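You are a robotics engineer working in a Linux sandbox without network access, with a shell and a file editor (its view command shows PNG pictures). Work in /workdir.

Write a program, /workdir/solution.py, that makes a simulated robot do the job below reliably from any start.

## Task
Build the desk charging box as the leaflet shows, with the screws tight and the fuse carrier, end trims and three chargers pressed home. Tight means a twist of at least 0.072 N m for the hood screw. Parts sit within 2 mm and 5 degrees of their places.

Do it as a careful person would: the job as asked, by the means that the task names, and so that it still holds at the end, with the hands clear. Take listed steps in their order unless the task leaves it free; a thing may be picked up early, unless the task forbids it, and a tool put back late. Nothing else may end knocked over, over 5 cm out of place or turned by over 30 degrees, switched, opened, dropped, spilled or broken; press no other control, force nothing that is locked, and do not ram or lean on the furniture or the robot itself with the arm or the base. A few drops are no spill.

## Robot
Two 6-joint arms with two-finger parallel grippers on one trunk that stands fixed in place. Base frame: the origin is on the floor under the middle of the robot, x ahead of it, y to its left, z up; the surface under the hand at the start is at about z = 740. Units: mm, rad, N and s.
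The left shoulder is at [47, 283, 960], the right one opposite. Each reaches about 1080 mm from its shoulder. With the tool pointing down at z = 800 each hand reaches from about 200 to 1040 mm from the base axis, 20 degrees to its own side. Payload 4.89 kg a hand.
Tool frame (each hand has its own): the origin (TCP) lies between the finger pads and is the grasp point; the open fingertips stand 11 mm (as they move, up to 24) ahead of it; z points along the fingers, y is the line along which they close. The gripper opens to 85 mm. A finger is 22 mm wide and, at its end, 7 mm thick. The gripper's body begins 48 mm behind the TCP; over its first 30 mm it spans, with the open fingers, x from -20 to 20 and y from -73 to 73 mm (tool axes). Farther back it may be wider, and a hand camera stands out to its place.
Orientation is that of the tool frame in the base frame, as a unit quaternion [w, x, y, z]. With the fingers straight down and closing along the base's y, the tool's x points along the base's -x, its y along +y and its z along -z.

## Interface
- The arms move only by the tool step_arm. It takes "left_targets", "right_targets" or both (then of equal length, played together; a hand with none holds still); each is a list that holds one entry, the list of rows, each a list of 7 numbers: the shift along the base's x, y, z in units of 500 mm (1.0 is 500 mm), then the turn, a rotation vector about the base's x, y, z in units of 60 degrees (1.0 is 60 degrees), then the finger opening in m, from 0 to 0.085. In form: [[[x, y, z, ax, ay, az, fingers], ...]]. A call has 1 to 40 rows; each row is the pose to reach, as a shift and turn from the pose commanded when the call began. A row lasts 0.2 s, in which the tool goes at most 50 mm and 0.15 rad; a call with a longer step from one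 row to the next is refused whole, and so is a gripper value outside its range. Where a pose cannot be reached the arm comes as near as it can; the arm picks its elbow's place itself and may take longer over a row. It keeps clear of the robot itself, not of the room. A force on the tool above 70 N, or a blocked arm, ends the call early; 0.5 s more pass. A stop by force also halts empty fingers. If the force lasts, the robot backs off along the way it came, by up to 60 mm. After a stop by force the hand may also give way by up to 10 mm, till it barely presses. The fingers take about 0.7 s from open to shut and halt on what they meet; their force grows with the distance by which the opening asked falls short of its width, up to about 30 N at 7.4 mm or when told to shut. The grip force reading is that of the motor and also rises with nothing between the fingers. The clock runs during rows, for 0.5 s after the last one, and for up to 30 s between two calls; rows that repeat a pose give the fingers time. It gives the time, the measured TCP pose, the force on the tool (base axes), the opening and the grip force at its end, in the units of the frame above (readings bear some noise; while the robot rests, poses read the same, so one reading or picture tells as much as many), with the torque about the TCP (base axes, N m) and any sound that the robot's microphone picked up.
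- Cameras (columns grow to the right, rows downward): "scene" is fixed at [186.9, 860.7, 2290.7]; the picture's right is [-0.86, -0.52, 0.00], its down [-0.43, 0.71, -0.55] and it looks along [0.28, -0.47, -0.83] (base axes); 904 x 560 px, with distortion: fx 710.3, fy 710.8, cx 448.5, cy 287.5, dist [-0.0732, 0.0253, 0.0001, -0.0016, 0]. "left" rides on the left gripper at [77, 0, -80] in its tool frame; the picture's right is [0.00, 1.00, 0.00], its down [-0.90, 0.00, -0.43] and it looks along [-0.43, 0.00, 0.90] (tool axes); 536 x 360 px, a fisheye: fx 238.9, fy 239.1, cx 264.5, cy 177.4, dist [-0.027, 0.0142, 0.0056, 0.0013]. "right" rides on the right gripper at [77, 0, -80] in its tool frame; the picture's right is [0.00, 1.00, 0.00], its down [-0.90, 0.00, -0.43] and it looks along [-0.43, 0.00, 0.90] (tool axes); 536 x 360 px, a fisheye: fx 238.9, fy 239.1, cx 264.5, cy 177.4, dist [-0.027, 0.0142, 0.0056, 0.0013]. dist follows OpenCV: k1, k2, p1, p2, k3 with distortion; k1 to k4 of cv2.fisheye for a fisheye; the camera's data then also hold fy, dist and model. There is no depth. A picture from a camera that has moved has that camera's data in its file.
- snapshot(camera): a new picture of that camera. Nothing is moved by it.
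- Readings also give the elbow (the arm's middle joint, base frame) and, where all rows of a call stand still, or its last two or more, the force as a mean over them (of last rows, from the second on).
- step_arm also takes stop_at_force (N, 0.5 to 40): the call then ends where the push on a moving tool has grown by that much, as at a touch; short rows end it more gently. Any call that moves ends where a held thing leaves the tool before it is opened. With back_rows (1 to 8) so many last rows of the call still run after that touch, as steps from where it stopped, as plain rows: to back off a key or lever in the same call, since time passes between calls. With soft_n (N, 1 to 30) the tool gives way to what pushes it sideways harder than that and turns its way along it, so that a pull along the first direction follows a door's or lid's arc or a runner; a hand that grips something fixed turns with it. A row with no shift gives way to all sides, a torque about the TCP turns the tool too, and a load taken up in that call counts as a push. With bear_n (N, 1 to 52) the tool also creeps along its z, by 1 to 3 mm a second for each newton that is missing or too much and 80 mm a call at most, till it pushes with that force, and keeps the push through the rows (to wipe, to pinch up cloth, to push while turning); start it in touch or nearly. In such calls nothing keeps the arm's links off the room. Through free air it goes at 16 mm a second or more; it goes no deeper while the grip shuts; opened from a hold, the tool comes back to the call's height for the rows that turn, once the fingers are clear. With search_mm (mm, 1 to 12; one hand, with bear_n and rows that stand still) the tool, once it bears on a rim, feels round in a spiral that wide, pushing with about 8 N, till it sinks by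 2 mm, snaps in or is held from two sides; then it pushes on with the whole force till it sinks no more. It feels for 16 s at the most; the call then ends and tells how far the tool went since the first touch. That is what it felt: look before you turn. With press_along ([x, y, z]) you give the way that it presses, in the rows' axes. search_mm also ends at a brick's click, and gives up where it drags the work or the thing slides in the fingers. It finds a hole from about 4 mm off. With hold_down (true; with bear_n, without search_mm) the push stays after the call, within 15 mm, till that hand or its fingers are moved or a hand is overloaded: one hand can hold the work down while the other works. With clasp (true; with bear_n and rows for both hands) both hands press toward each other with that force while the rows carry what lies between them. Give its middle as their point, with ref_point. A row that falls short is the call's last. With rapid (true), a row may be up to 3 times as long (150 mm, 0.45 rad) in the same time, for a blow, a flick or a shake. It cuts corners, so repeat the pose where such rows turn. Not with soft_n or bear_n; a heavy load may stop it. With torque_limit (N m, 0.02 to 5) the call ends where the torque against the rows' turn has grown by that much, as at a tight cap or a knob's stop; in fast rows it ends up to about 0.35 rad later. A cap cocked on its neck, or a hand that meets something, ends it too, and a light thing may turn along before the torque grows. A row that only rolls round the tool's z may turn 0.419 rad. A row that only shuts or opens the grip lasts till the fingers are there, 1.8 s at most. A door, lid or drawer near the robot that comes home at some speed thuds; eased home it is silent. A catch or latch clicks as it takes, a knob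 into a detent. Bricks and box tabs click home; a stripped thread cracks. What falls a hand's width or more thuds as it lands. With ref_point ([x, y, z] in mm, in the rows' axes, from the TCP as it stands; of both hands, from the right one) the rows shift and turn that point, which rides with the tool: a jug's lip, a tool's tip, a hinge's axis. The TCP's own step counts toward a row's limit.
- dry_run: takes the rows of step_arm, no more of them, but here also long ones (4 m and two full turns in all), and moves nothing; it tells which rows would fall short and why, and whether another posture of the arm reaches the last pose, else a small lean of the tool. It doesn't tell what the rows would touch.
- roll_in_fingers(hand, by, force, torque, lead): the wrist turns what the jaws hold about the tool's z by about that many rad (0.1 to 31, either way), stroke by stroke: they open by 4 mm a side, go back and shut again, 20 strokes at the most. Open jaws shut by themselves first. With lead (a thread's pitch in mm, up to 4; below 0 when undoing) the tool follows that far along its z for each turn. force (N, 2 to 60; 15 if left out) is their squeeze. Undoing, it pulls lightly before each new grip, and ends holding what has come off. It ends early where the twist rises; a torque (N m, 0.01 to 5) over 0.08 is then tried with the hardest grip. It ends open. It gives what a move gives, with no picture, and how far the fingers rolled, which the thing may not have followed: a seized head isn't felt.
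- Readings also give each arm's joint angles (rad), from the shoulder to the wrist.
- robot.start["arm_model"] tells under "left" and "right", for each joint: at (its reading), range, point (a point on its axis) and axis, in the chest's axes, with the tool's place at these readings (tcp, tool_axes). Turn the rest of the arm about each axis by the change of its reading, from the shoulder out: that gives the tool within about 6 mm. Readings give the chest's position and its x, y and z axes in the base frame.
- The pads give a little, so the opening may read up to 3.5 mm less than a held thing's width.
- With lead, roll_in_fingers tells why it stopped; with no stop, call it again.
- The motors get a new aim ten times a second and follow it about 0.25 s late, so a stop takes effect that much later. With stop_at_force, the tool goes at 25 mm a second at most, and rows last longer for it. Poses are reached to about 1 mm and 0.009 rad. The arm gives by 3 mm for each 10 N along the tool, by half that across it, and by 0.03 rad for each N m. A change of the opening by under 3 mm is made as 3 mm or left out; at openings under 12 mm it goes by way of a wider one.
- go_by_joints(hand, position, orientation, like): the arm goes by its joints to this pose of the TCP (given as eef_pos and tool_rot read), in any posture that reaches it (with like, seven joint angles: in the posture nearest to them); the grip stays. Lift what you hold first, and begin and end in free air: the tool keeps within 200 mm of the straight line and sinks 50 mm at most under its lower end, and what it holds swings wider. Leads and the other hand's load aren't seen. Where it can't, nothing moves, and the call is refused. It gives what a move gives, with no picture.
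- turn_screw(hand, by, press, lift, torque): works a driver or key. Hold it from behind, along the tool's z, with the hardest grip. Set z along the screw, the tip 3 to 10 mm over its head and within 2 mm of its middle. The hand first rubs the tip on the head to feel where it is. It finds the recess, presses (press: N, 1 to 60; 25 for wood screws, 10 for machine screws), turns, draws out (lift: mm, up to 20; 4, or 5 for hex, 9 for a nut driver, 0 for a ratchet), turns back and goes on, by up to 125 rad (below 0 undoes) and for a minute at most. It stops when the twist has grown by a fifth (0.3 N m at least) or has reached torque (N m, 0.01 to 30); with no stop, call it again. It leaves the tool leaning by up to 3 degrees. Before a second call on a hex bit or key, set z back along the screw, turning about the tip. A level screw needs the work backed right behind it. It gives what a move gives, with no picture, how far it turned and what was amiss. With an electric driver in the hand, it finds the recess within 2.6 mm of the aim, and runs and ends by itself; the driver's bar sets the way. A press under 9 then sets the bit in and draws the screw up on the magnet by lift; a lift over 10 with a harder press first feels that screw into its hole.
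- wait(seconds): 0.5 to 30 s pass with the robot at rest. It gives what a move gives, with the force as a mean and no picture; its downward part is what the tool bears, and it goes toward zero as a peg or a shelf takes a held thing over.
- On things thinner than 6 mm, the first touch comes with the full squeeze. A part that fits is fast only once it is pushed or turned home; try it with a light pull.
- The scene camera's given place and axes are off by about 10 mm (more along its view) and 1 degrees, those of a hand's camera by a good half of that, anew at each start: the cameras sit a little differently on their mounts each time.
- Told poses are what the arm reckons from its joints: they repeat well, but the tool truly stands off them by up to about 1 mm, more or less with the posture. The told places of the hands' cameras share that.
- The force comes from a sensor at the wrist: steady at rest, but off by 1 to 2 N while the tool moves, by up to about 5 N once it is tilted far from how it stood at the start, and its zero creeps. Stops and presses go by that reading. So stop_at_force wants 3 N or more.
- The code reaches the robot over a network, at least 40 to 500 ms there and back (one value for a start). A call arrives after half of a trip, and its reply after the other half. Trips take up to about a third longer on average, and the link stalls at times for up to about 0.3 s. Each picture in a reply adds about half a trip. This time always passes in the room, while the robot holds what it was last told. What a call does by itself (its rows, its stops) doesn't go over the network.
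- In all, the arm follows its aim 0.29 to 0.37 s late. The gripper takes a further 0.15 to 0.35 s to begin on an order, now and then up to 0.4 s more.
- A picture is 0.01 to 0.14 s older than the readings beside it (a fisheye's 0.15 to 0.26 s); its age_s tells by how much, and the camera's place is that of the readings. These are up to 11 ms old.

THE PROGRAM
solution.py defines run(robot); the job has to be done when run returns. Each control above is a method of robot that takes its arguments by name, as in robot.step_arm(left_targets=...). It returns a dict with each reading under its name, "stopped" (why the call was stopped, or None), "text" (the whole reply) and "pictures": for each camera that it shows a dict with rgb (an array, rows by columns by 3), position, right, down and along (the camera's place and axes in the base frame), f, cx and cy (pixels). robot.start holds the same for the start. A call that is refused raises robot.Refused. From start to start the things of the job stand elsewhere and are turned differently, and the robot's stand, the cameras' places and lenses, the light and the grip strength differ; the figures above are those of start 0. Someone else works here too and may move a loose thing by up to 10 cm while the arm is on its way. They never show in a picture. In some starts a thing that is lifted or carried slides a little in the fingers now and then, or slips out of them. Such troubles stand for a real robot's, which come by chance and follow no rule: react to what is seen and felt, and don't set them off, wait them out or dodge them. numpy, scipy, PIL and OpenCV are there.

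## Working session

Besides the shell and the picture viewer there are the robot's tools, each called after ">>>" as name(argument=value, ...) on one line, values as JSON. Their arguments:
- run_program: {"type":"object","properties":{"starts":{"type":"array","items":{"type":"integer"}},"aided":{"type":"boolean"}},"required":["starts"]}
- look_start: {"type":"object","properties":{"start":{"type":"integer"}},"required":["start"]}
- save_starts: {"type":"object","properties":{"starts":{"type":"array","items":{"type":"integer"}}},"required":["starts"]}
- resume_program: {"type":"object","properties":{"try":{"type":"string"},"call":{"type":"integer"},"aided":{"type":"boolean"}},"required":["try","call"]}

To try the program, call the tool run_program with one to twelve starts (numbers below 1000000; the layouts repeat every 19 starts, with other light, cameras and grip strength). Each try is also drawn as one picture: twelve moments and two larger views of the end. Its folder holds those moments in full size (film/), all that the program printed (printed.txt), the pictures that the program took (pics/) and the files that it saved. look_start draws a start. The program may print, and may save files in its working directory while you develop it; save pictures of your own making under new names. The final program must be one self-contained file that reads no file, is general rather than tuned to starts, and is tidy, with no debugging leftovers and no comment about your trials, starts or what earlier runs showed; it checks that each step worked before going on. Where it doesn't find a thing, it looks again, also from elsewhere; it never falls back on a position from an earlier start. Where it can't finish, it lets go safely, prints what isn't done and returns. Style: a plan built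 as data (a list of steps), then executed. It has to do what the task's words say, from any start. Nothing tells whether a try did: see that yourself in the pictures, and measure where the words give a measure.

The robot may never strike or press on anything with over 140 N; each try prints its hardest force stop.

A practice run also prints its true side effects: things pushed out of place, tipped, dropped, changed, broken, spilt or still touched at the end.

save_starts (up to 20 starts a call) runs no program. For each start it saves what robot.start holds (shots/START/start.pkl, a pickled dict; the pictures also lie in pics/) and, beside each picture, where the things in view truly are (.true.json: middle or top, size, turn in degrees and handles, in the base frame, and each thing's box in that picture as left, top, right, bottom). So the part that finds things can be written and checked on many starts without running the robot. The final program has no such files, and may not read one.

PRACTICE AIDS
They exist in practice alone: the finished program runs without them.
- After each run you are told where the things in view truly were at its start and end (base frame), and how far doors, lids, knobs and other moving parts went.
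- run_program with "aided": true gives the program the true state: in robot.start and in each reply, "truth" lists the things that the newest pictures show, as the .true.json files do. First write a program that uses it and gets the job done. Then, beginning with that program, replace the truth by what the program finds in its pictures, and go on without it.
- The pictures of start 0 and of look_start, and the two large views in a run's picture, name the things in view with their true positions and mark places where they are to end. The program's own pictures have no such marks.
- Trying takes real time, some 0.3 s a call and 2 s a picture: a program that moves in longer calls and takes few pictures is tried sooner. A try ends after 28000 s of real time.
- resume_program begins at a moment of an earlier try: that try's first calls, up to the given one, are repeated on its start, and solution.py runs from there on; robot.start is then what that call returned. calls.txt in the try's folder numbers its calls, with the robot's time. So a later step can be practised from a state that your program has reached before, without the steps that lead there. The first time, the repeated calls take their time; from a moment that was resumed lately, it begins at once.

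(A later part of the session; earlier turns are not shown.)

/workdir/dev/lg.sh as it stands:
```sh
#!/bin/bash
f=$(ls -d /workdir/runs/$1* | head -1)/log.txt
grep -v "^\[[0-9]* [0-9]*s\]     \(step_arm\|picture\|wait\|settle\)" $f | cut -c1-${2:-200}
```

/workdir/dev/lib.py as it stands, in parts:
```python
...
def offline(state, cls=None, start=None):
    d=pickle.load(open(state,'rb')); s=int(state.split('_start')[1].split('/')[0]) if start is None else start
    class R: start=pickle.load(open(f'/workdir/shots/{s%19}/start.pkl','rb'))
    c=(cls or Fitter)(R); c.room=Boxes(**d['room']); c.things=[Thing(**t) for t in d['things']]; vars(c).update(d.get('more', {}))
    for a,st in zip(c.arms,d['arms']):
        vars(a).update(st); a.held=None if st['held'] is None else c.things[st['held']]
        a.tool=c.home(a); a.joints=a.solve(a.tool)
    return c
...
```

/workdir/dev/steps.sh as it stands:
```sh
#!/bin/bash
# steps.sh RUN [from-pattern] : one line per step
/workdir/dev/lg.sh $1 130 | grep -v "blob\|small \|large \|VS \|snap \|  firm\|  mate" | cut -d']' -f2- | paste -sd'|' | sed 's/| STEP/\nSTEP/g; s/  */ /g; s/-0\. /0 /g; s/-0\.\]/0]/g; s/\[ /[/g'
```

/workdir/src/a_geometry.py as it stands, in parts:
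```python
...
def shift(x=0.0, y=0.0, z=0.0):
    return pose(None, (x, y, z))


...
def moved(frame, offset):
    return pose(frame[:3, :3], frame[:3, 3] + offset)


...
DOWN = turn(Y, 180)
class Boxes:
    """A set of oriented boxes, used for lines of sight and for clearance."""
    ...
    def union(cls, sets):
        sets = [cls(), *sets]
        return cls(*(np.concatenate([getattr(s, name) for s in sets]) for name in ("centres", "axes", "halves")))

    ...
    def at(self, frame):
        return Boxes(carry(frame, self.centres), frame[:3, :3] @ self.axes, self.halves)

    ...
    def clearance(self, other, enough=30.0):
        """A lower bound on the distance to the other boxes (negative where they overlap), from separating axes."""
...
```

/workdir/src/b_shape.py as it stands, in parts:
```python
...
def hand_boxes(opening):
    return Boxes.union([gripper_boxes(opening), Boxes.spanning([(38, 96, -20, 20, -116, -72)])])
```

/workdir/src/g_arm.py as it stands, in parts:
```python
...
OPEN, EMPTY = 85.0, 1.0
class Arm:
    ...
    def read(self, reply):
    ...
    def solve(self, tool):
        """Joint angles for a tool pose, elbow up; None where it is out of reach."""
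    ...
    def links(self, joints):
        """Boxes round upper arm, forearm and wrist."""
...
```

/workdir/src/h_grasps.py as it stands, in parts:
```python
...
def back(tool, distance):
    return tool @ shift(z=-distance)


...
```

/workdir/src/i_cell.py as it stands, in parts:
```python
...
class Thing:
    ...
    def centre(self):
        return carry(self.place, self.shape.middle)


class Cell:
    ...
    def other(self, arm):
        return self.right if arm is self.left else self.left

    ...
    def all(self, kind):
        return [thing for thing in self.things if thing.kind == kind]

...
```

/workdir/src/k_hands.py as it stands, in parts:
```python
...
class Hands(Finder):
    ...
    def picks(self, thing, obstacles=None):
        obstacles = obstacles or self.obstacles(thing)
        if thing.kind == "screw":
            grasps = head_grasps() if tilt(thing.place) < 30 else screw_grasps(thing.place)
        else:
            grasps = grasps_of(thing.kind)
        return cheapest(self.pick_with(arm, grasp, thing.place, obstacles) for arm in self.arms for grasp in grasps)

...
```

```bash
cd /workdir; dev/steps.sh 033_start11 | grep "STEP tighten" | cut -c1-1100; echo; dev/steps.sh 033_start4 | grep "STEP tighten" | grep -A1 TROUBLE | cut -c1-1100
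```

```text
STEP tighten screw (-160, -15, 35.0) 0| examine stand 0.68 [867.2 -355.4 740. ] y148.5 t0.0| examine driver 0.69 [867.5 -355.4 739.6] y-31.7 t0.5| take driver right 42.0 [-2.6 0. 207.9] y180.0 t160.0 7.0| confirm 0.75 [0.15 -0.17 -0.32] [-0.1 0.1 0.1]| in hand 0.64 [0.22 -0.51 0.5 ] [-0.1 -0.1 -0.1]| in hand 0.63 [0.04 0. -0.04] [0. 0. 0.1]| box 0.67 [0.32 0.41 0 ] [0 0. 0.]| HEAD 0.77 [-0.12 0.6 0 ] [0. 0 0]| in hand 0.60 [-0.69 0.16 0.06] [0. 0.3 0.1]| touch [0.3 -0.6 7.9]| drive [0.4 1.1 5.3] [-1. 1.1 7.8] 0.049999999999999996| drive [0.7 0.5 -0.1] [0.4 2.2 9.1] 0.39| drive [0.8 0.5 -0.1] [0. 0.1 11.1] 0.33999999999999997| eased [-0.5 0.4 10.9] 0.27| untwist [-0.5 0.6 9.7] 0.04| untwist [-0.6 0.7 9.3] 0.019999999999999997| out [0.3 0.8 -3.5] 0.019999999999999997| DONE tighten screw d[-0.8 -0.4 -0.4] yaw -77 tilt 0/0
STEP tighten screw (-160, 15, 35.0) 0| in hand 0.65 [0.44 0.09 -5.02] [0. -0.1 -0.1]| box 0.68 [-0.23 -0.32 0 ] [0 0. 0.]| HEAD 0.74 [0.06 0.9 0 ] [0. 0. 0.]| in hand 0.67 [-0.29 0.31 -0.04] [0.1 0.1 0 ]| touch [0.1 -0.6 5.8]| drive [-0.4 -0.4 3.1] [-1.2 0. 8.2] -0.009999999999999998| drive [-0.4 0.7 0 ] [0.2 2.3 8.7] 0.5399999999999999| drive [0. 0.2 0 ] [-0.1 0.3 10.8] 0.28| eased [-0.4 0.1 9.2] 0.23| untwist [-0.2 0.6 9.4] 0.04000000000000001| untwist [-0.3 0.9 9.1] -0.04| out [0.7 0.9 -4.1] -0.019999999999999997| DONE tighten screw d[0.2 -0.5 -0.4] yaw -83 tilt 0/0
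STEP tighten screw (178, -15, 35.0) 0| in hand 0.70 [-0.27 -0.23 0.14] [-0.1 0. 0 ]| box 0.75 [0.09 0.4 -0.02] [0 0. -0.1]| HEAD 0.68 [-0.42 1.65 0 ] [0. 0. 0]| in hand 0.71 [-0.07 -0.11 0.05] [0 0 0]| touch [0. 0.2 4.6]| drive [-0.1 0.5 2.3] [-0.5 -0.6 8.8] 0.02| drive [-0.7 0.3 0.3] [-0.5 0.2 11.7] 0.6| eased [0. -0.2 11.6] 0.39| untwist [-0.4 -0.7 9.3] 0.12| untwist [0.2 -0.1 9.9] 0.03| out [1. 1.7 2.1] 0.0| DONE tighten screw d[2.6 0.9 0 ] yaw 177 tilt 0/0
STEP tighten screw (178, 15, 35.0) 0| in hand 0.70 [0.13 0.02 -0.06] [0. 0 -0.1]| box 0.74 [0.08 1.36 -0.02] [0 0. 0.6]| HEAD 0.66 [-0.93 2.6 0 ] [0. 0 0]| in hand 0.69 [-0.22 0. 0.08] [0. 0.1 0. ]| touch [0. 0. 7.9]| drive [-0.3 0.8 5.2] [-0.2 1.8 6.4] 0.04| drive [-1. -0.5 3.2] [-1.8 -1.4 11.7] 0.03| drive [-0.8 -0.5 3.1] [-1.2 -1.4 9.5] 0.02| drive [-0.7 -0.9 3.1] [-1.4 -0.5 9.2] 0.0| drive [-0.5 -0.9 3.1] [-1.3 -0.2 8.7] -0.030000000000000002| drive [-1. -1. 3.1] [-1.4 -0.8 9.2] 0.01| eased [-1.7 -0.9 9.6] 0.03| out [-0.9 -0.4 -2.8] 0.02| TROUBLE tighten screw the screw did not come tight
STEP tighten screw (178, 15, 35.0) 1| in hand 0.71 [-0.02 0. -0.05] [0. 0. 0.]| box 0.75 [0.04 0.4 -0.02] [0 0. 0]| HEAD 0.54 [-1.41 4.26 0 ] [0 0 0]| TROUBLE tighten screw the screw does not stand in its hole

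STEP tighten screw (178, -15, 35.0) 0| in hand 0.69 [0.35 -0.16 0.05] [0 -0.1 -0.3]| box 0.75 [0.5 -2.43 -0.02] [0 0 -0.3]| HEAD 0.81 [0.45 -1.15 0 ] [0 0. 0]| in hand 0.69 [0.06 -0.05 -0.05] [0 0 0.1]| touch [0.2 0.8 7.6]| drive [1.1 1.2 4.7] [1.8 0.6 8.4] 0.010000000000000002| drive [-0.1 0.2 2.8] [-2.2 -0.7 11.6] -0.010000000000000002| drive [0.4 0.2 2.8] [-2.1 -0.4 11.1] -0.02| drive [0.4 0.5 2.8] [-2.8 -0.9 11.5] 0.019999999999999997| drive [0.5 0.3 2.6] [-1.8 -0.7 11.4] 0.010000000000000002| drive [0.6 0.3 2.6] [-1.9 -0.1 10.5] 0.0| eased [-1.4 -0.5 9. ] 0.0| out [-0.7 -0.2 -4.4] -0.02| TROUBLE tighten screw the screw did not come tight
STEP tighten screw (178, -15, 35.0) 1| in hand 0.70 [-1.02 -0.16 0.16] [-0.1 0.3 0 ]| box 0.74 [-0.09 0.24 -0.02] [0 0 0]| HEAD 0.78 [0.73 -2.48 0 ] [0. 0. 0.]| in hand 0.71 [-0.3 0.17 -0.06] [0. 0.1 0.1]| touch [0.2 -0.2 0.7]| drive [1. 0.1 -0.6] [-0.6 0. 10.7] 0.46| eased [-0.4 0.2 8.7] 0.34| untwist [-0.8 0.3 9. ] 0.14| untwist [-0.5 0.8 9. ] 0.060000000000000005| untwist [-0.5 0.5 9.2] 0.05| untwist [-0.9 0.3 9.4] 0.02| out [0.1 0.6 -3.5] 0.04| DONE tighten screw d[-2. -1.3 -0.3] yaw 125 tilt 0/0
```

```bash
cd /workdir && for s in 12 1 8; do echo == $s; dev/steps.sh 033_start$s | grep "STEP start" | grep "TROUBLE" | head -8 | cut -c1-760 | awk 'NR<=3 || s==8' s=$s; done
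```

```text
== 12
STEP start screw (178, 15, 35.0) 0| take screw right 8.694997235979306 [-19.6 -0.8 25.3] y151.8 t102.0 7.0| confirm 0.95 [0.2 -0.37 0.32] [0.4 0.1 -0.1]| set aside screw [440.7 -303.4 744.2] y6.4 t78.0| examine screw 0.97 [441.1 -302.4 742. ] y3.6 t78.0| take screw left 4.1 [-24.7 0 0. ] y0.0 t102.0 7.0| TROUBLE start screw no clear way for the left arm
STEP start screw (178, 15, 35.0) 1| take screw left 4.1 [-24.7 0 0. ] y0.0 t102.0 7.0| TROUBLE start screw no clear way for the left arm
STEP start screw (178, 15, 35.0) 2| take screw left 4.1 [-24.7 0 0. ] y0.0 t102.0 7.0| TROUBLE start screw no clear way for the left arm
== 1
STEP start screw (-160, 15, 35.0) 0| take screw right 8.696885170462373 [-21. 0. 18.5] y-9.9 t102.0 7.0| confirm 0.89 [-0.28 0.14 -0.41] [0.3 -0.3 -0.1]| set aside screw [457.1 -301.2 744.3] y-177.9 t78.0| examine screw 0.97 [457.8 -301.9 742. ] y-178.2 t78.0| take screw right 4.1 [-24.7 0. 0. ] y-0.0 t102.0 7.0| confirm 0.95 [-0.11 0.2 -0.2 ] [0.2 -0.1 0 ]| in hand 0.94 [0.03 -0.04 0.32] [0. 0 0]| hand over to 8.8 [0 -3.5 36.3] y90.0 t180.0 at [491.9 -2.3 924.6] y140.8 t48.0| in hand 0.94 [0.04 0. -0.05] [0. 0 0]| head felt [0 -0.4 1.5]| taker sees 0.87 [-0.73 0.35 0 ] [0.1 0 0. ]| in hand 0.88 [-0.09 -2.1 -0.06] [0 0 0.]| in hand 0.89 [0.02 0.62 -0.01] [0. 0 0.]| box 0.71 [0.14 0.33 -0.05] [0. 0. 0.]| hole [-0.2 -0.6 0. ]| probe [0.5 0 -0.9]| in ha
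STEP start screw (178, -15, 35.0) 0| take screw right 8.690916778300037 [-22.5 0 11.6] y-178.6 t102.0 7.0| confirm 0.93 [-0.22 -0.21 -0.04] [0.2 0.1 0 ]| set aside screw [437.6 -301.5 744.6] y-0.3 t78.0| examine screw 0.97 [437.1 -301.5 742. ] y-0.8 t78.0| take screw left 4.1 [-24.7 0. 0. ] y-0.0 t102.0 7.0| TROUBLE start screw no clear way for the left arm
STEP start screw (178, -15, 35.0) 1| take screw left 4.1 [-24.7 0. 0. ] y-0.0 t102.0 7.0| TROUBLE start screw the left arm does not get to its goal
== 8
STEP start screw (-160, -15, 35.0) 0| take screw right 4.1 [-24.7 0. 0. ] y180.0 t102.0 7.0| confirm 0.94 [0.13 -0.29 0.4 ] [0.6 0.2 -0.1]| in hand 0.77 [0.02 -0.02 0.34] [0 0 0.]| hand over to 8.8 [0. 3.5 36.3] y-90.0 t180.0 at [485.3 -1.4 923.2] y9.8 t32.3| TROUBLE start screw the screw left the fingers
STEP start screw (-160, 15, 35.0) 0| take screw right 4.1 [1.3 -7.4 -17.4] y-80.0 t0.0 7.0| confirm 0.94 [-0.41 0.59 -0.07] [-0.2 -0.1 -0.2]| in hand 0.66 [-0.11 0.41 -0.04] [0. 0. 0]| hand over to 8.8 [0. 3.5 36.3] y-90.0 t180.0 at [482.3 -3.6 931.2] y-67.2 t98.8| in hand 0.65 [0.15 -0.1 0.06] [0 0 0]| TROUBLE start screw the other hand does not find the screw's head
STEP start screw (-160, 15, 35.0) 1| set aside screw [451.4 -287.6 756. ] y100.0 t180.0| examine screw 0.96 [450.6 -287.3 756.4] y55.0 t180.0| take screw left 4.1 [0. 0. -17.4] y-70.0 t0.0 7.0| TROUBLE start screw the left arm does not get to its goal
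STEP start screw (-160, 15, 35.0) 2| take screw left 4.1 [0. 0. -17.4] y-70.0 t0.0 7.0| TROUBLE start screw the left arm does not get to its goal
STEP start screw (178, -15, 35.0) 0| take screw right 4.1 [0. 0. -17.4] y-130.0 t0.0 7.0| confirm 0.94 [0.41 0.64 0.1 ] [-0.3 0.3 -0.2]| in hand 0.71 [-0.27 -1.11 0.13] [0 0 0.]| hand over to 8.8 [0. 3.5 36.3] y-90.0 t180.0 at [482.3 -3.6 931.4] y-41.6 t99.9| in hand 0.70 [0.5 0.14 0.07] [0 0. 0]| TROUBLE start screw the other hand does not find the screw's head
STEP start screw (178, -15, 35.0) 1| set aside screw [451.3 -287.6 756. ] y50.0 t180.0| examine screw 0.97 [451.7 -287.8 756.4] y-171.3 t180.0| take screw right 4.1 [0. 0. -17.4] y10.0 t0.0 7.0| confirm 0.94 [-0.44 -0.22 0.16] [0.1 -0.4 0. ]| in hand 0.64 [0.86 0.84 0.15] [0. 0 0]| hand over to 8.8 [0. 3.5 36.3] y-90.0 t180.0 at [482.3 -3.6 931.2] y-67.2 t98.8| in hand 0.77 [-0.79 0.09 0.03] [0. 0 0]| TROUBLE start screw the other hand does not find the screw's head
STEP start screw (178, 15, 35.0) 0| TROUBLE start screw the fingers do not get at the screw
```

```bash
cd /workdir && grep -B3 -m1 "TROUBLE.*does not get to its goal" runs/033_start1/log.txt | cut -c1-520; echo; grep -B4 -m2 "TROUBLE.*does not find the screw's head" runs/033_start8/log.txt | cut -c1-200; echo; dev/steps.sh 033_start13 | grep "STEP start" | tail -7 | head -2| cut -c1-300; grep "VS screw\|small screw" runs/033_start13/log.txt; grep -h "fell short\|falls short\|could not\|cannot" runs/033_start*/log.txt | sed 's/.* t [0-9.]* //' | sed 's/[0-9.]\+/N/g' | cut -c1-200 | sort | uniq -c | sort -rn | head
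```

```text
[819 2233s]     step_arm 3  l [463.0, -270.6, 828.2] F[0.0, -0.1, 0.3] M[-0.01, -0.01, -0.02] w17.9 g0.1 t 1982.3  left hand out of reach, approached as far as the arm can: row 1 (row 1: the arm would meet the other arm; short by 26.0 mm and 0.07 rad)
[820 2234s]     step_arm 3  l [463.0, -270.6, 828.2] F[-0.3, 0.0, 0.5] M[-0.02, -0.05, -0.02] w17.9 g0.0 t 1983.4  left hand out of reach, approached as far as the arm can: row 1 (row 1: the arm would meet the other arm; short by 26.0 mm and 0.07 rad)
[821 2235s]     step_arm 3  l [463.0, -270.6, 828.2] F[-0.2, 0.0, 0.4] M[-0.02, -0.04, -0.02] w17.9 g0.1 t 1984.6  left hand out of reach, approached as far as the arm can: row 1 (row 1: the arm would meet the other arm; short by 26.0 mm and 0.07 rad)
[821 2235s] TROUBLE start screw the left arm does not get to its goal

[637 1572s]     step_arm 18  l [535.2, 26.1, 918.8] F[2.8, -1.8, -2.4] M[-0.2, 0.32, -0.44] w0.0 g23.2 t 1236.5  
[638 1573s]     step_arm 3  l [521.9, 19.3, 921.5] F[2.2, -1.8, -2.9] M[-0.21, 0.4, -0.4] w0.0 g23.4 t 1237.8  
[639 1576s]     step_arm 17 {'stop_at_force': 5} l [513.6, 15.2, 922.5] F[6.3, 0.2, -2.6] M[-0.27, 0.46, -0.42] w0.0 g22.0 t 1241.9  
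[640 1578s]     step_arm 4  l [551.9, 35.2, 915.9] F[2.2, -2.1, -2.5] M[-0.21, 0.36, -0.44] w0.0 g22.9 t 1243.3  
[640 1578s] TROUBLE start screw the other hand does not find the screw's head
--
[734 1738s]     step_arm 20  l [537.5, 21.1, 918.7] F[2.3, -1.5, -3.1] M[-0.23, 0.43, -0.36] w0.0 g25.8 t 1439.6  
[735 1739s]     step_arm 3  l [523.8, 13.8, 921.9] F[2.5, -1.1, -3.3] M[-0.24, 0.47, -0.35] w0.0 g25.3 t 1440.9  
[736 1743s]     step_arm 16 {'stop_at_force': 5} l [516.7, 10.6, 923.2] F[6.0, -0.1, -3.6] M[-0.27, 0.5, -0.45] w0.0 g21.5 t 1444.8  
[737 1744s]     step_arm 4  l [553.7, 30.0, 915.3] F[1.9, -2.1, -3.0] M[-0.23, 0.42, -0.42] w0.0 g25.9 t 1446.2  
[737 1744s] TROUBLE start screw the other hand does not find the screw's head

STEP start screw (178, 15, 35.0) 0| TROUBLE start screw the fingers do not get at the screw
STEP start screw (178, 15, 35.0) 1| examine screw 0.92 [782.6 -517.1 740. ] y-140.7 t0.0| TROUBLE start screw the fingers do not get at the screw
[94 579s] small screw 0.95 [ 690.2 -330.3  752. ] y106.6 t0.0
[98 592s] small screw 0.94 [ 689.8 -398.3  752. ] y112.0 t0.0
[102 603s] small screw 0.94 [ 689.7 -364.8  752. ] y-131.3 t0.0
[107 623s] small screw 0.95 [ 782.6 -517.1  740. ] y-176.0 t0.0
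[107 623s] VS screw d[ 0.2 -0.3 -0. ] yaw -163 tilt 0/0
[107 623s] VS screw d[-0.2 -0.3 -0. ] yaw -158 tilt 0/0
[107 623s] VS screw d[-0.3 -0.8 -0. ] yaw -41 tilt 0/0
[107 623s] VS screw d[-0.5 -0.1  0. ] yaw -102 tilt 0/0
```

```bash
cd /workdir && cat dev/sc2.py; sed -n 1,87p dev/lib.py | grep -n "def \|class " ; ls runs/033_start13 | grep state | tail -2; ls runs/033_start10 | grep state | tail -2
```

```text
import sys; exec(open('/workdir/dev/lib.py').read())
log=lambda *a:None
runs=sys.argv[1:]
for r in runs:
    f=sorted(glob.glob(f'/workdir/runs/{r}/state_*.pkl'))[0]
    try: c=offline(f,Builder)
    except Exception as e: print(r,e); continue
    c.things=[t for t in c.things if t.kind in SHAPES]
    for t in c.all('screw'):
        if t.seat is None and not c.holder(t) and not t.lost and (tilt(t.place)>30 or t.centre[2]<752):
            t0=time.time(); p=c.picks(t); t1=time.time()
            ok=[q for q in p[:3] if c.route(q.arm,back(t.place@q.grasp.tool,35),7)]
            park=c.parking(t,p[0].arm,p[0].grasp) if p else None
            print(r,t.centre.round(),'tilt %.0f'%tilt(t.place),len(p),[(q.arm.name[0],round(q.grasp.width,1),q.play,'R' if q.grasp.rough else '', round(180-tilt(t.place@q.grasp.tool))) for q in p[:3]],'routes',len(ok),'park',park and park.target[:3,3].round(),'%.1fs'%(t1-t0))
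6:def rel(A, B):
10:def tile(ims, cols, out='/workdir/pics/a.png'):
16:def q2R(q): return Rotation.from_quat([q[1], q[2], q[3], q[0]]).as_matrix()
17:def table_white(pics):
21:def old_views(run):
32:class Zoom:
33:    def __init__(s, view, P, half, size=420, gain=1, gamma=1, up=None):
39:    def px(s,Q):
42:    def shape(s,shape,T,others=None,col=(0,255,0)):
45:    def text(s,t): s.d.text((3,3),str(t),fill=(255,255,0)); return s
46:def ortho(view,T,xr,yr,k=8,gain=1,gamma=1,step=5,label=''):
53:def desc(T): return 'p %s yaw %.1f tilt %.1f'%(T[:3,3].round(1),heading(T),tilt(T))
54:def load_view(run,n):
57:def load_views(run):
60:def offline(state, cls=None, start=None):
62:    class R: start=pickle.load(open(f'/workdir/shots/{s%19}/start.pkl','rb'))
68:def draw_screw(z,T,col=(0,255,0)):
75:def all_truth(V):
80:def survey_views(run):
state_0572.pkl
state_0612.pkl
state_0416.pkl
state_0452.pkl
```

```bash
cd /workdir && cat > /tmp/t.py <<'EOF'
exec(open('/workdir/dev/lib.py').read())
log=lambda *a:None
f=sorted(glob.glob('/workdir/runs/033_start1/state_*.pkl'))[-1]
c=offline(f,Builder)
t=[t for t in c.all('screw') if t.seat is None and t.centre[0]<500][0]
for p in c.picks(t)[:4]:
    tool=t.place@p.grasp.tool
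    for z in (1090,1200,1300):
      for x in (400,340):
        o=c.other(p.arm); home=shift(x, 420 if o is c.left else -320, z)@DOWN
        body=Boxes.union([o.links(o.solve(home)),hand_boxes(OPEN).at(home)])
        if p.arm is c.left: print(p.arm.name,round(p.cost,2),x,z,[round(Boxes.union([p.arm.links(p.arm.solve(w)),hand_boxes(20).at(w)]).clearance(body,200)) for w in (tool,back(tool,35),moved(tool,(26,30,60)))])
EOF
python3 /tmp/t.py | head -12; grep -h "would meet" runs/03[13]_start*/log.txt | sed 's/.*step_arm [0-9]* *//; s/F\[.*t [0-9.]* //' | cut -c1-200 | awk '{k=$1 int(substr($2,2)/20) int($3/20); if(!(k in s)){s[k]=1; print}}' | head -20
```

```text
left 0.25 400 1090 [13, -15, -2]
left 0.25 340 1090 [31, 6, 25]
left 0.25 400 1200 [123, 88, 63]
left 0.25 340 1200 [123, 88, 68]
left 0.25 400 1300 [166, 175, 163]
left 0.25 340 1300 [152, 167, 163]
left 0.39 400 1090 [13, -15, -2]
left 0.39 340 1090 [31, 6, 25]
left 0.39 400 1200 [123, 88, 63]
left 0.39 340 1200 [123, 88, 68]
left 0.39 400 1300 [166, 175, 163]
left 0.39 340 1300 [152, 167, 163]
l [462.8, -271.0, 826.5]  left hand out of reach, approached as far as the arm can: row 7 (row 7: the arm would meet the other arm; short by 7.0 mm and 0.017 rad)
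```

```bash
cd /workdir && dev/steps.sh 033_start11 | tail -7 | head -3 | cut -c1-200;  dev/steps.sh 033_start8 | grep -A1 "STEP start screw (178, 15" | cut -c1-330 | head -3; dev/steps.sh 033_start1 | grep "does not go into its hole" | cut -c700-2000;  dev/steps.sh 033_start1 | grep "TROUBLE fit" | cut -c1-900; dev/steps.sh 033_start18 | grep "TROUBLE fit" | cut -c1-900
```

```text
STEP start screw (178, 15, 35.0) 0| examine screw 0.96 [441.9 91.8 774.3] y-171.6 t3.0| in hand 0.72 [12.33 0.31 -4.74] [0.1 -3.4 -0.1]| stand 0.62 [0.94 0.31 0 ] [0. 0. 0.]| hole None| touch [0 0. -0
STEP start screw (178, 15, 35.0) 1| examine screw 0.96 [449.5 93.4 777.3] y-168.9 t36.8| TROUBLE start screw the fingers do not get at the screw
STEP start screw (178, 15, 35.0) 2| examine screw 0.95 [440.7 93.2 774.6] y-83.0 t6.6| TROUBLE start screw the fingers do not get at the screw
STEP start screw (178, 15, 35.0) 0| TROUBLE start screw the fingers do not get at the screw
STEP start screw (178, 15, 35.0) 1| examine screw 0.95 [590.4 -247.6 752. ] y-26.8 t0.0| take screw right 8.8 [0. 3.5 36.3] y-90.0 t180.0 7.0| confirm 0.93 [-0.02 -0.14 -0.19] [0 0 -0.1]| in hand 0.86 [-0.05 0.44 -0.04] [0. 0. 0]| in hand 0.92 [-0.14 -0.29 -0.02] [0. 0. 0.]| box 0.63 [-0.78 0.94 0.08] [0. 0 -0.1]| hole [0.5 -0.6
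STEP tighten screw (-160, -15, 35.0) 0| examine stand 0.59 [871.4 -215.5 740. ] y2.4 t0.0| examine driver 0.59 [870.4 -216.1 740.3] y2.9 t0.2| take driver right 42.0 [-2.6 0. 207.9] y180.0 t160.0 7.0| confirm 0.76 [0.11 0.96 -0.42] [0.3 0. -0.8]| in hand 0.62 [2.32 -1.62 0.59] [-0.5 -0.8 0.1]| in hand 0.74 [2.49 1.53 -6.66] [0.5
] [0. 0. 0.]| hole [-0.2 -0.6 0. ]| probe [0.5 0 -0.9]| in hand 0.91 [0.07 1.12 0.01] [0. 0 0.]| hole [3.6 -0.7 0 ]| touch [0.3 0.2 -0.3]| stirred [0.5 0.1 -0.3] [0.4 -0.3 3.4]| stirred [0.8 0. -0.3] [0.6 -0.2 3.2]| in hand 0.90 [-0.02 -0.34 0.03] [0. 0 0.]| hole [3.6 -0.3 0 ]| touch [-0.2 0. -0.2]| stirred [0 -0.3 -0.2] [1.3 -1.8 5.2]| stirred [0.1 -0.1 -0.2] [0.7 -1.2 3.4]| in hand 0.88 [-0.07 -0.39 0.1 ] [0. 0 0.]| hole [3.2 -0.3 0 ]| touch [0.7 0.3 -0.1]| stirred [0.5 0.2 -0.1] [0.2 -0.8 3.3]| stirred [1.2 0.1 -0.1] [0.5 -1.5 3.4]| in hand 0.87 [-0.02 0.17 0.09] [0. 0 0]| hole [2.8 0.1 0 ]| touch [0.5 -0.1 -0.1]| stirred [0.8 0 -0.1] [1. -0.6 3.2]| stirred [1. 0.1 -0.1] [1.2 -0.4 5. ]| TROUBLE start screw the screw does not go into its hole
STEP fit switch (-70, 0, 8.0) 0| take switch left 44.8 [0. 0. 34.] y-0.0 t180.0 7.0| confirm 0.61 [-0.4 0.12 -0.18] [0.1 0. 0.1]| TROUBLE fit switch the switch turned in the fingers
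STEP fit socket (86, 0, 8.0) 0| take socket left 44.8 [0. 20.4 28. ] y90.0 t90.0 7.0| confirm 0.36 [1.43 -0.72 -0.96] [-0.3 -1.2 0.2]| in hand 0.20 [0.06 -7.01 -9.59] [9.4 -0.2 -0.1]| hand over to 44.8 [0. 0. 34.] y-0.0 t180.0 at [498.9 3.3 914.1] y-70.0 t39.0| in hand 0.22 [0.04 -7.2 -10.96] [11.2 -0.1 0 ]| taker sees 0.22 [4.76 0.82 5.72] [-0.2 0.8 0.5]| TROUBLE fit socket the other hand does not get at the socket
STEP fit fuse carrier (-118.5, 0, 21.7) 0| take fuse carrier left 29.0 [-23.8 0. 14.5] y90.0 t90.0 7.0| confirm 0.71 [0.21 0.16 -0.23] [0.2 -0.2 0. ]| in hand 0.76 [0 -0.49 0.01] [0 0. 0]| hand over to 26.0 [0. 0. 40.] y180.0 t180.0 at [579.8 0.5 917.6] y1.2 t30.3| in hand 0.71 [0. -0.02 0.01] [0. 0 0]| taker sees 0.48 [2.2 2.8 -6.25] [0 -0.1 -0.3]| in hand 0.78 [-0.05 0.07 4.03] [0.1 -1.1 -0.1]| in hand 0.52 [-0.02 0.01 0. ] [0. 0 0]| box 0.61 [-0.34 0.62 0.01] [0 0 0]| TROUBLE fit fuse carrier the fuse carrier has slid too far in the fingers
```

```bash
cd /workdir && grep -B5 -m1 "TROUBLE fit switch" runs/033_start1/log.txt | cut -c1-330; grep -B60 -m1 "TROUBLE start screw the screw does not go into" runs/033_start1/log.txt | grep "picture\|hole" | cut -d']' -f2- | paste -sd'|' | sed 's/  */ /g'; cat dev/show.py; grep -n "def dark_spot" -A28 src/f_screws.py
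```

```text
[465 1471s]     step_arm 2  l [707.8, 419.0, 824.5] F[-0.3, -0.2, 0.9] M[0.03, -0.05, -0.02] w58.9 g0.0 t 1162.7  
[465 1471s]     settle [ 0.2  0.6 -0.3]
[466 1472s]     step_arm 9 {'stop_at_force': 5} l [708.4, 417.9, 785.5] F[-0.6, -0.1, 1.3] M[0.0, -0.1, -0.03] w58.9 g0.0 t 1165.5  
[467 1474s]     step_arm 3  l [708.4, 417.9, 785.7] F[-0.2, -0.6, 1.1] M[0.1, -0.05, -0.02] w44.8 g25.3 t 1167.7  
[468 1476s]     step_arm 4  l [708.0, 417.6, 820.9] F[-0.2, -0.1, 0.3] M[-0.01, -0.02, -0.04] w34.6 g0.1 t 1169.2 STOP stopped in row 4 (left hand): the held thing left the tool; the commanded pose is now the measured one stopped in row 4 (left hand): the held thing left the tool; the commanded pose is now the measured one
[468 1476s] TROUBLE fit switch the switch turned in the fingers
 picture 215 left| hole [ 3.6 -0.7 -0. ]| picture 216 left| hole [ 3.6 -0.3 -0. ]| picture 217 left| hole [ 3.2 -0.3 -0. ]| picture 218 left| hole [ 2.8 0.1 -0. ]| TROUBLE start screw the screw does not go into its hole
"""show.py RUN kind half n n n ... : zooms with the believed pose drawn (held one, else nearest to the eye)"""
exec(open('/workdir/dev/lib.py').read())
import sys
run,kind,half=sys.argv[1],sys.argv[2],float(sys.argv[3]); s=SHAPES[kind]; ims=[]
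for n in map(int,sys.argv[4:]):
    v=load_view(run,n)
    C=[p for k,p in v.d['held'] if k==kind] or [p for k,p in v.d['things'] if k==kind]
    T=min(C,key=lambda p:np.linalg.norm(v.project(carry(p,s.middle))-(268,150)))
    O=Boxes.union([SHAPES[k].boxes.at(p) for k,p in v.d['things'] if p is not T and np.linalg.norm(p-T)>.01])
    z=Zoom(v,carry(T,s.middle),half,size=320,gamma=.7)
    if kind=='screw': draw_screw(z,T).text('%d %s'%(n,v.d['hand']))
    else: z.shape(s,T,O).text('%d %s e%.2f c%.2f'%(n,v.d['hand'],edge_support(s,T,[v],O)[0],colour_support(s,T,[v],O)))
    ims.append(z.im)
tile(ims,min(len(ims),5 if len(ims)>8 else 4))
```

```bash
cd /workdir && grep -n "def dark_spot" -A24 src/*.py | cut -d- -f3- ; python3 dev/show.py 033_start1 screw 14 214 215 216 217 218
```

```text
src/e_fit.py:262:def dark_spot(place, radius, views, others, reach=3.5):
    """The middle of a round hole near the origin of a pose, in its xy plane; None if it does not show."""
    offsets = steps(reach + radius + 2, 0.2)
    plane = grid(offsets, offsets, [0])[:, :, 0]
    distance = np.linalg.norm(grid(*[steps(radius + 2, 0.2)] * 2), axis=2)
    disc, ring = (mask.astype(np.float32) for mask in (distance < radius, (distance > radius) & (distance < radius + 2)))
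    contrast, count = 0.0, 1e-6
    for view in views:
        points = carry(place, plane.reshape(-1, 3))
        seen = view.sees(points + 0.3 * place[:3, 2], others).reshape(plane.shape[:2]).astype(np.float32)
        light = view.colours(points).mean(1).reshape(seen.shape)
        if seen.mean() > 0.5:
            light = np.minimum(light / np.median(light[seen > 0]), 1) * seen
            inner, outer = (cv2.matchTemplate(light, mask, cv2.TM_CCORR) / (cv2.matchTemplate(seen, mask, cv2.TM_CCORR) + 20)
                            for mask in (disc, ring))
            contrast, count = contrast + outer - inner, count + 1
    if np.max(contrast) / count < 0.35:
        return None
    best = np.array(np.unravel_index(contrast.argmax(), contrast.shape))
    return carry(place, (*(best - (len(contrast) - 1) / 2) * 0.2, 0))


def box_frames(normals, weights, count):
    """The likeliest sets of three square directions for edges that lie in the given planes."""
    normals, weights = normals[weights > 0.05], weights[weights > 0.05]
```

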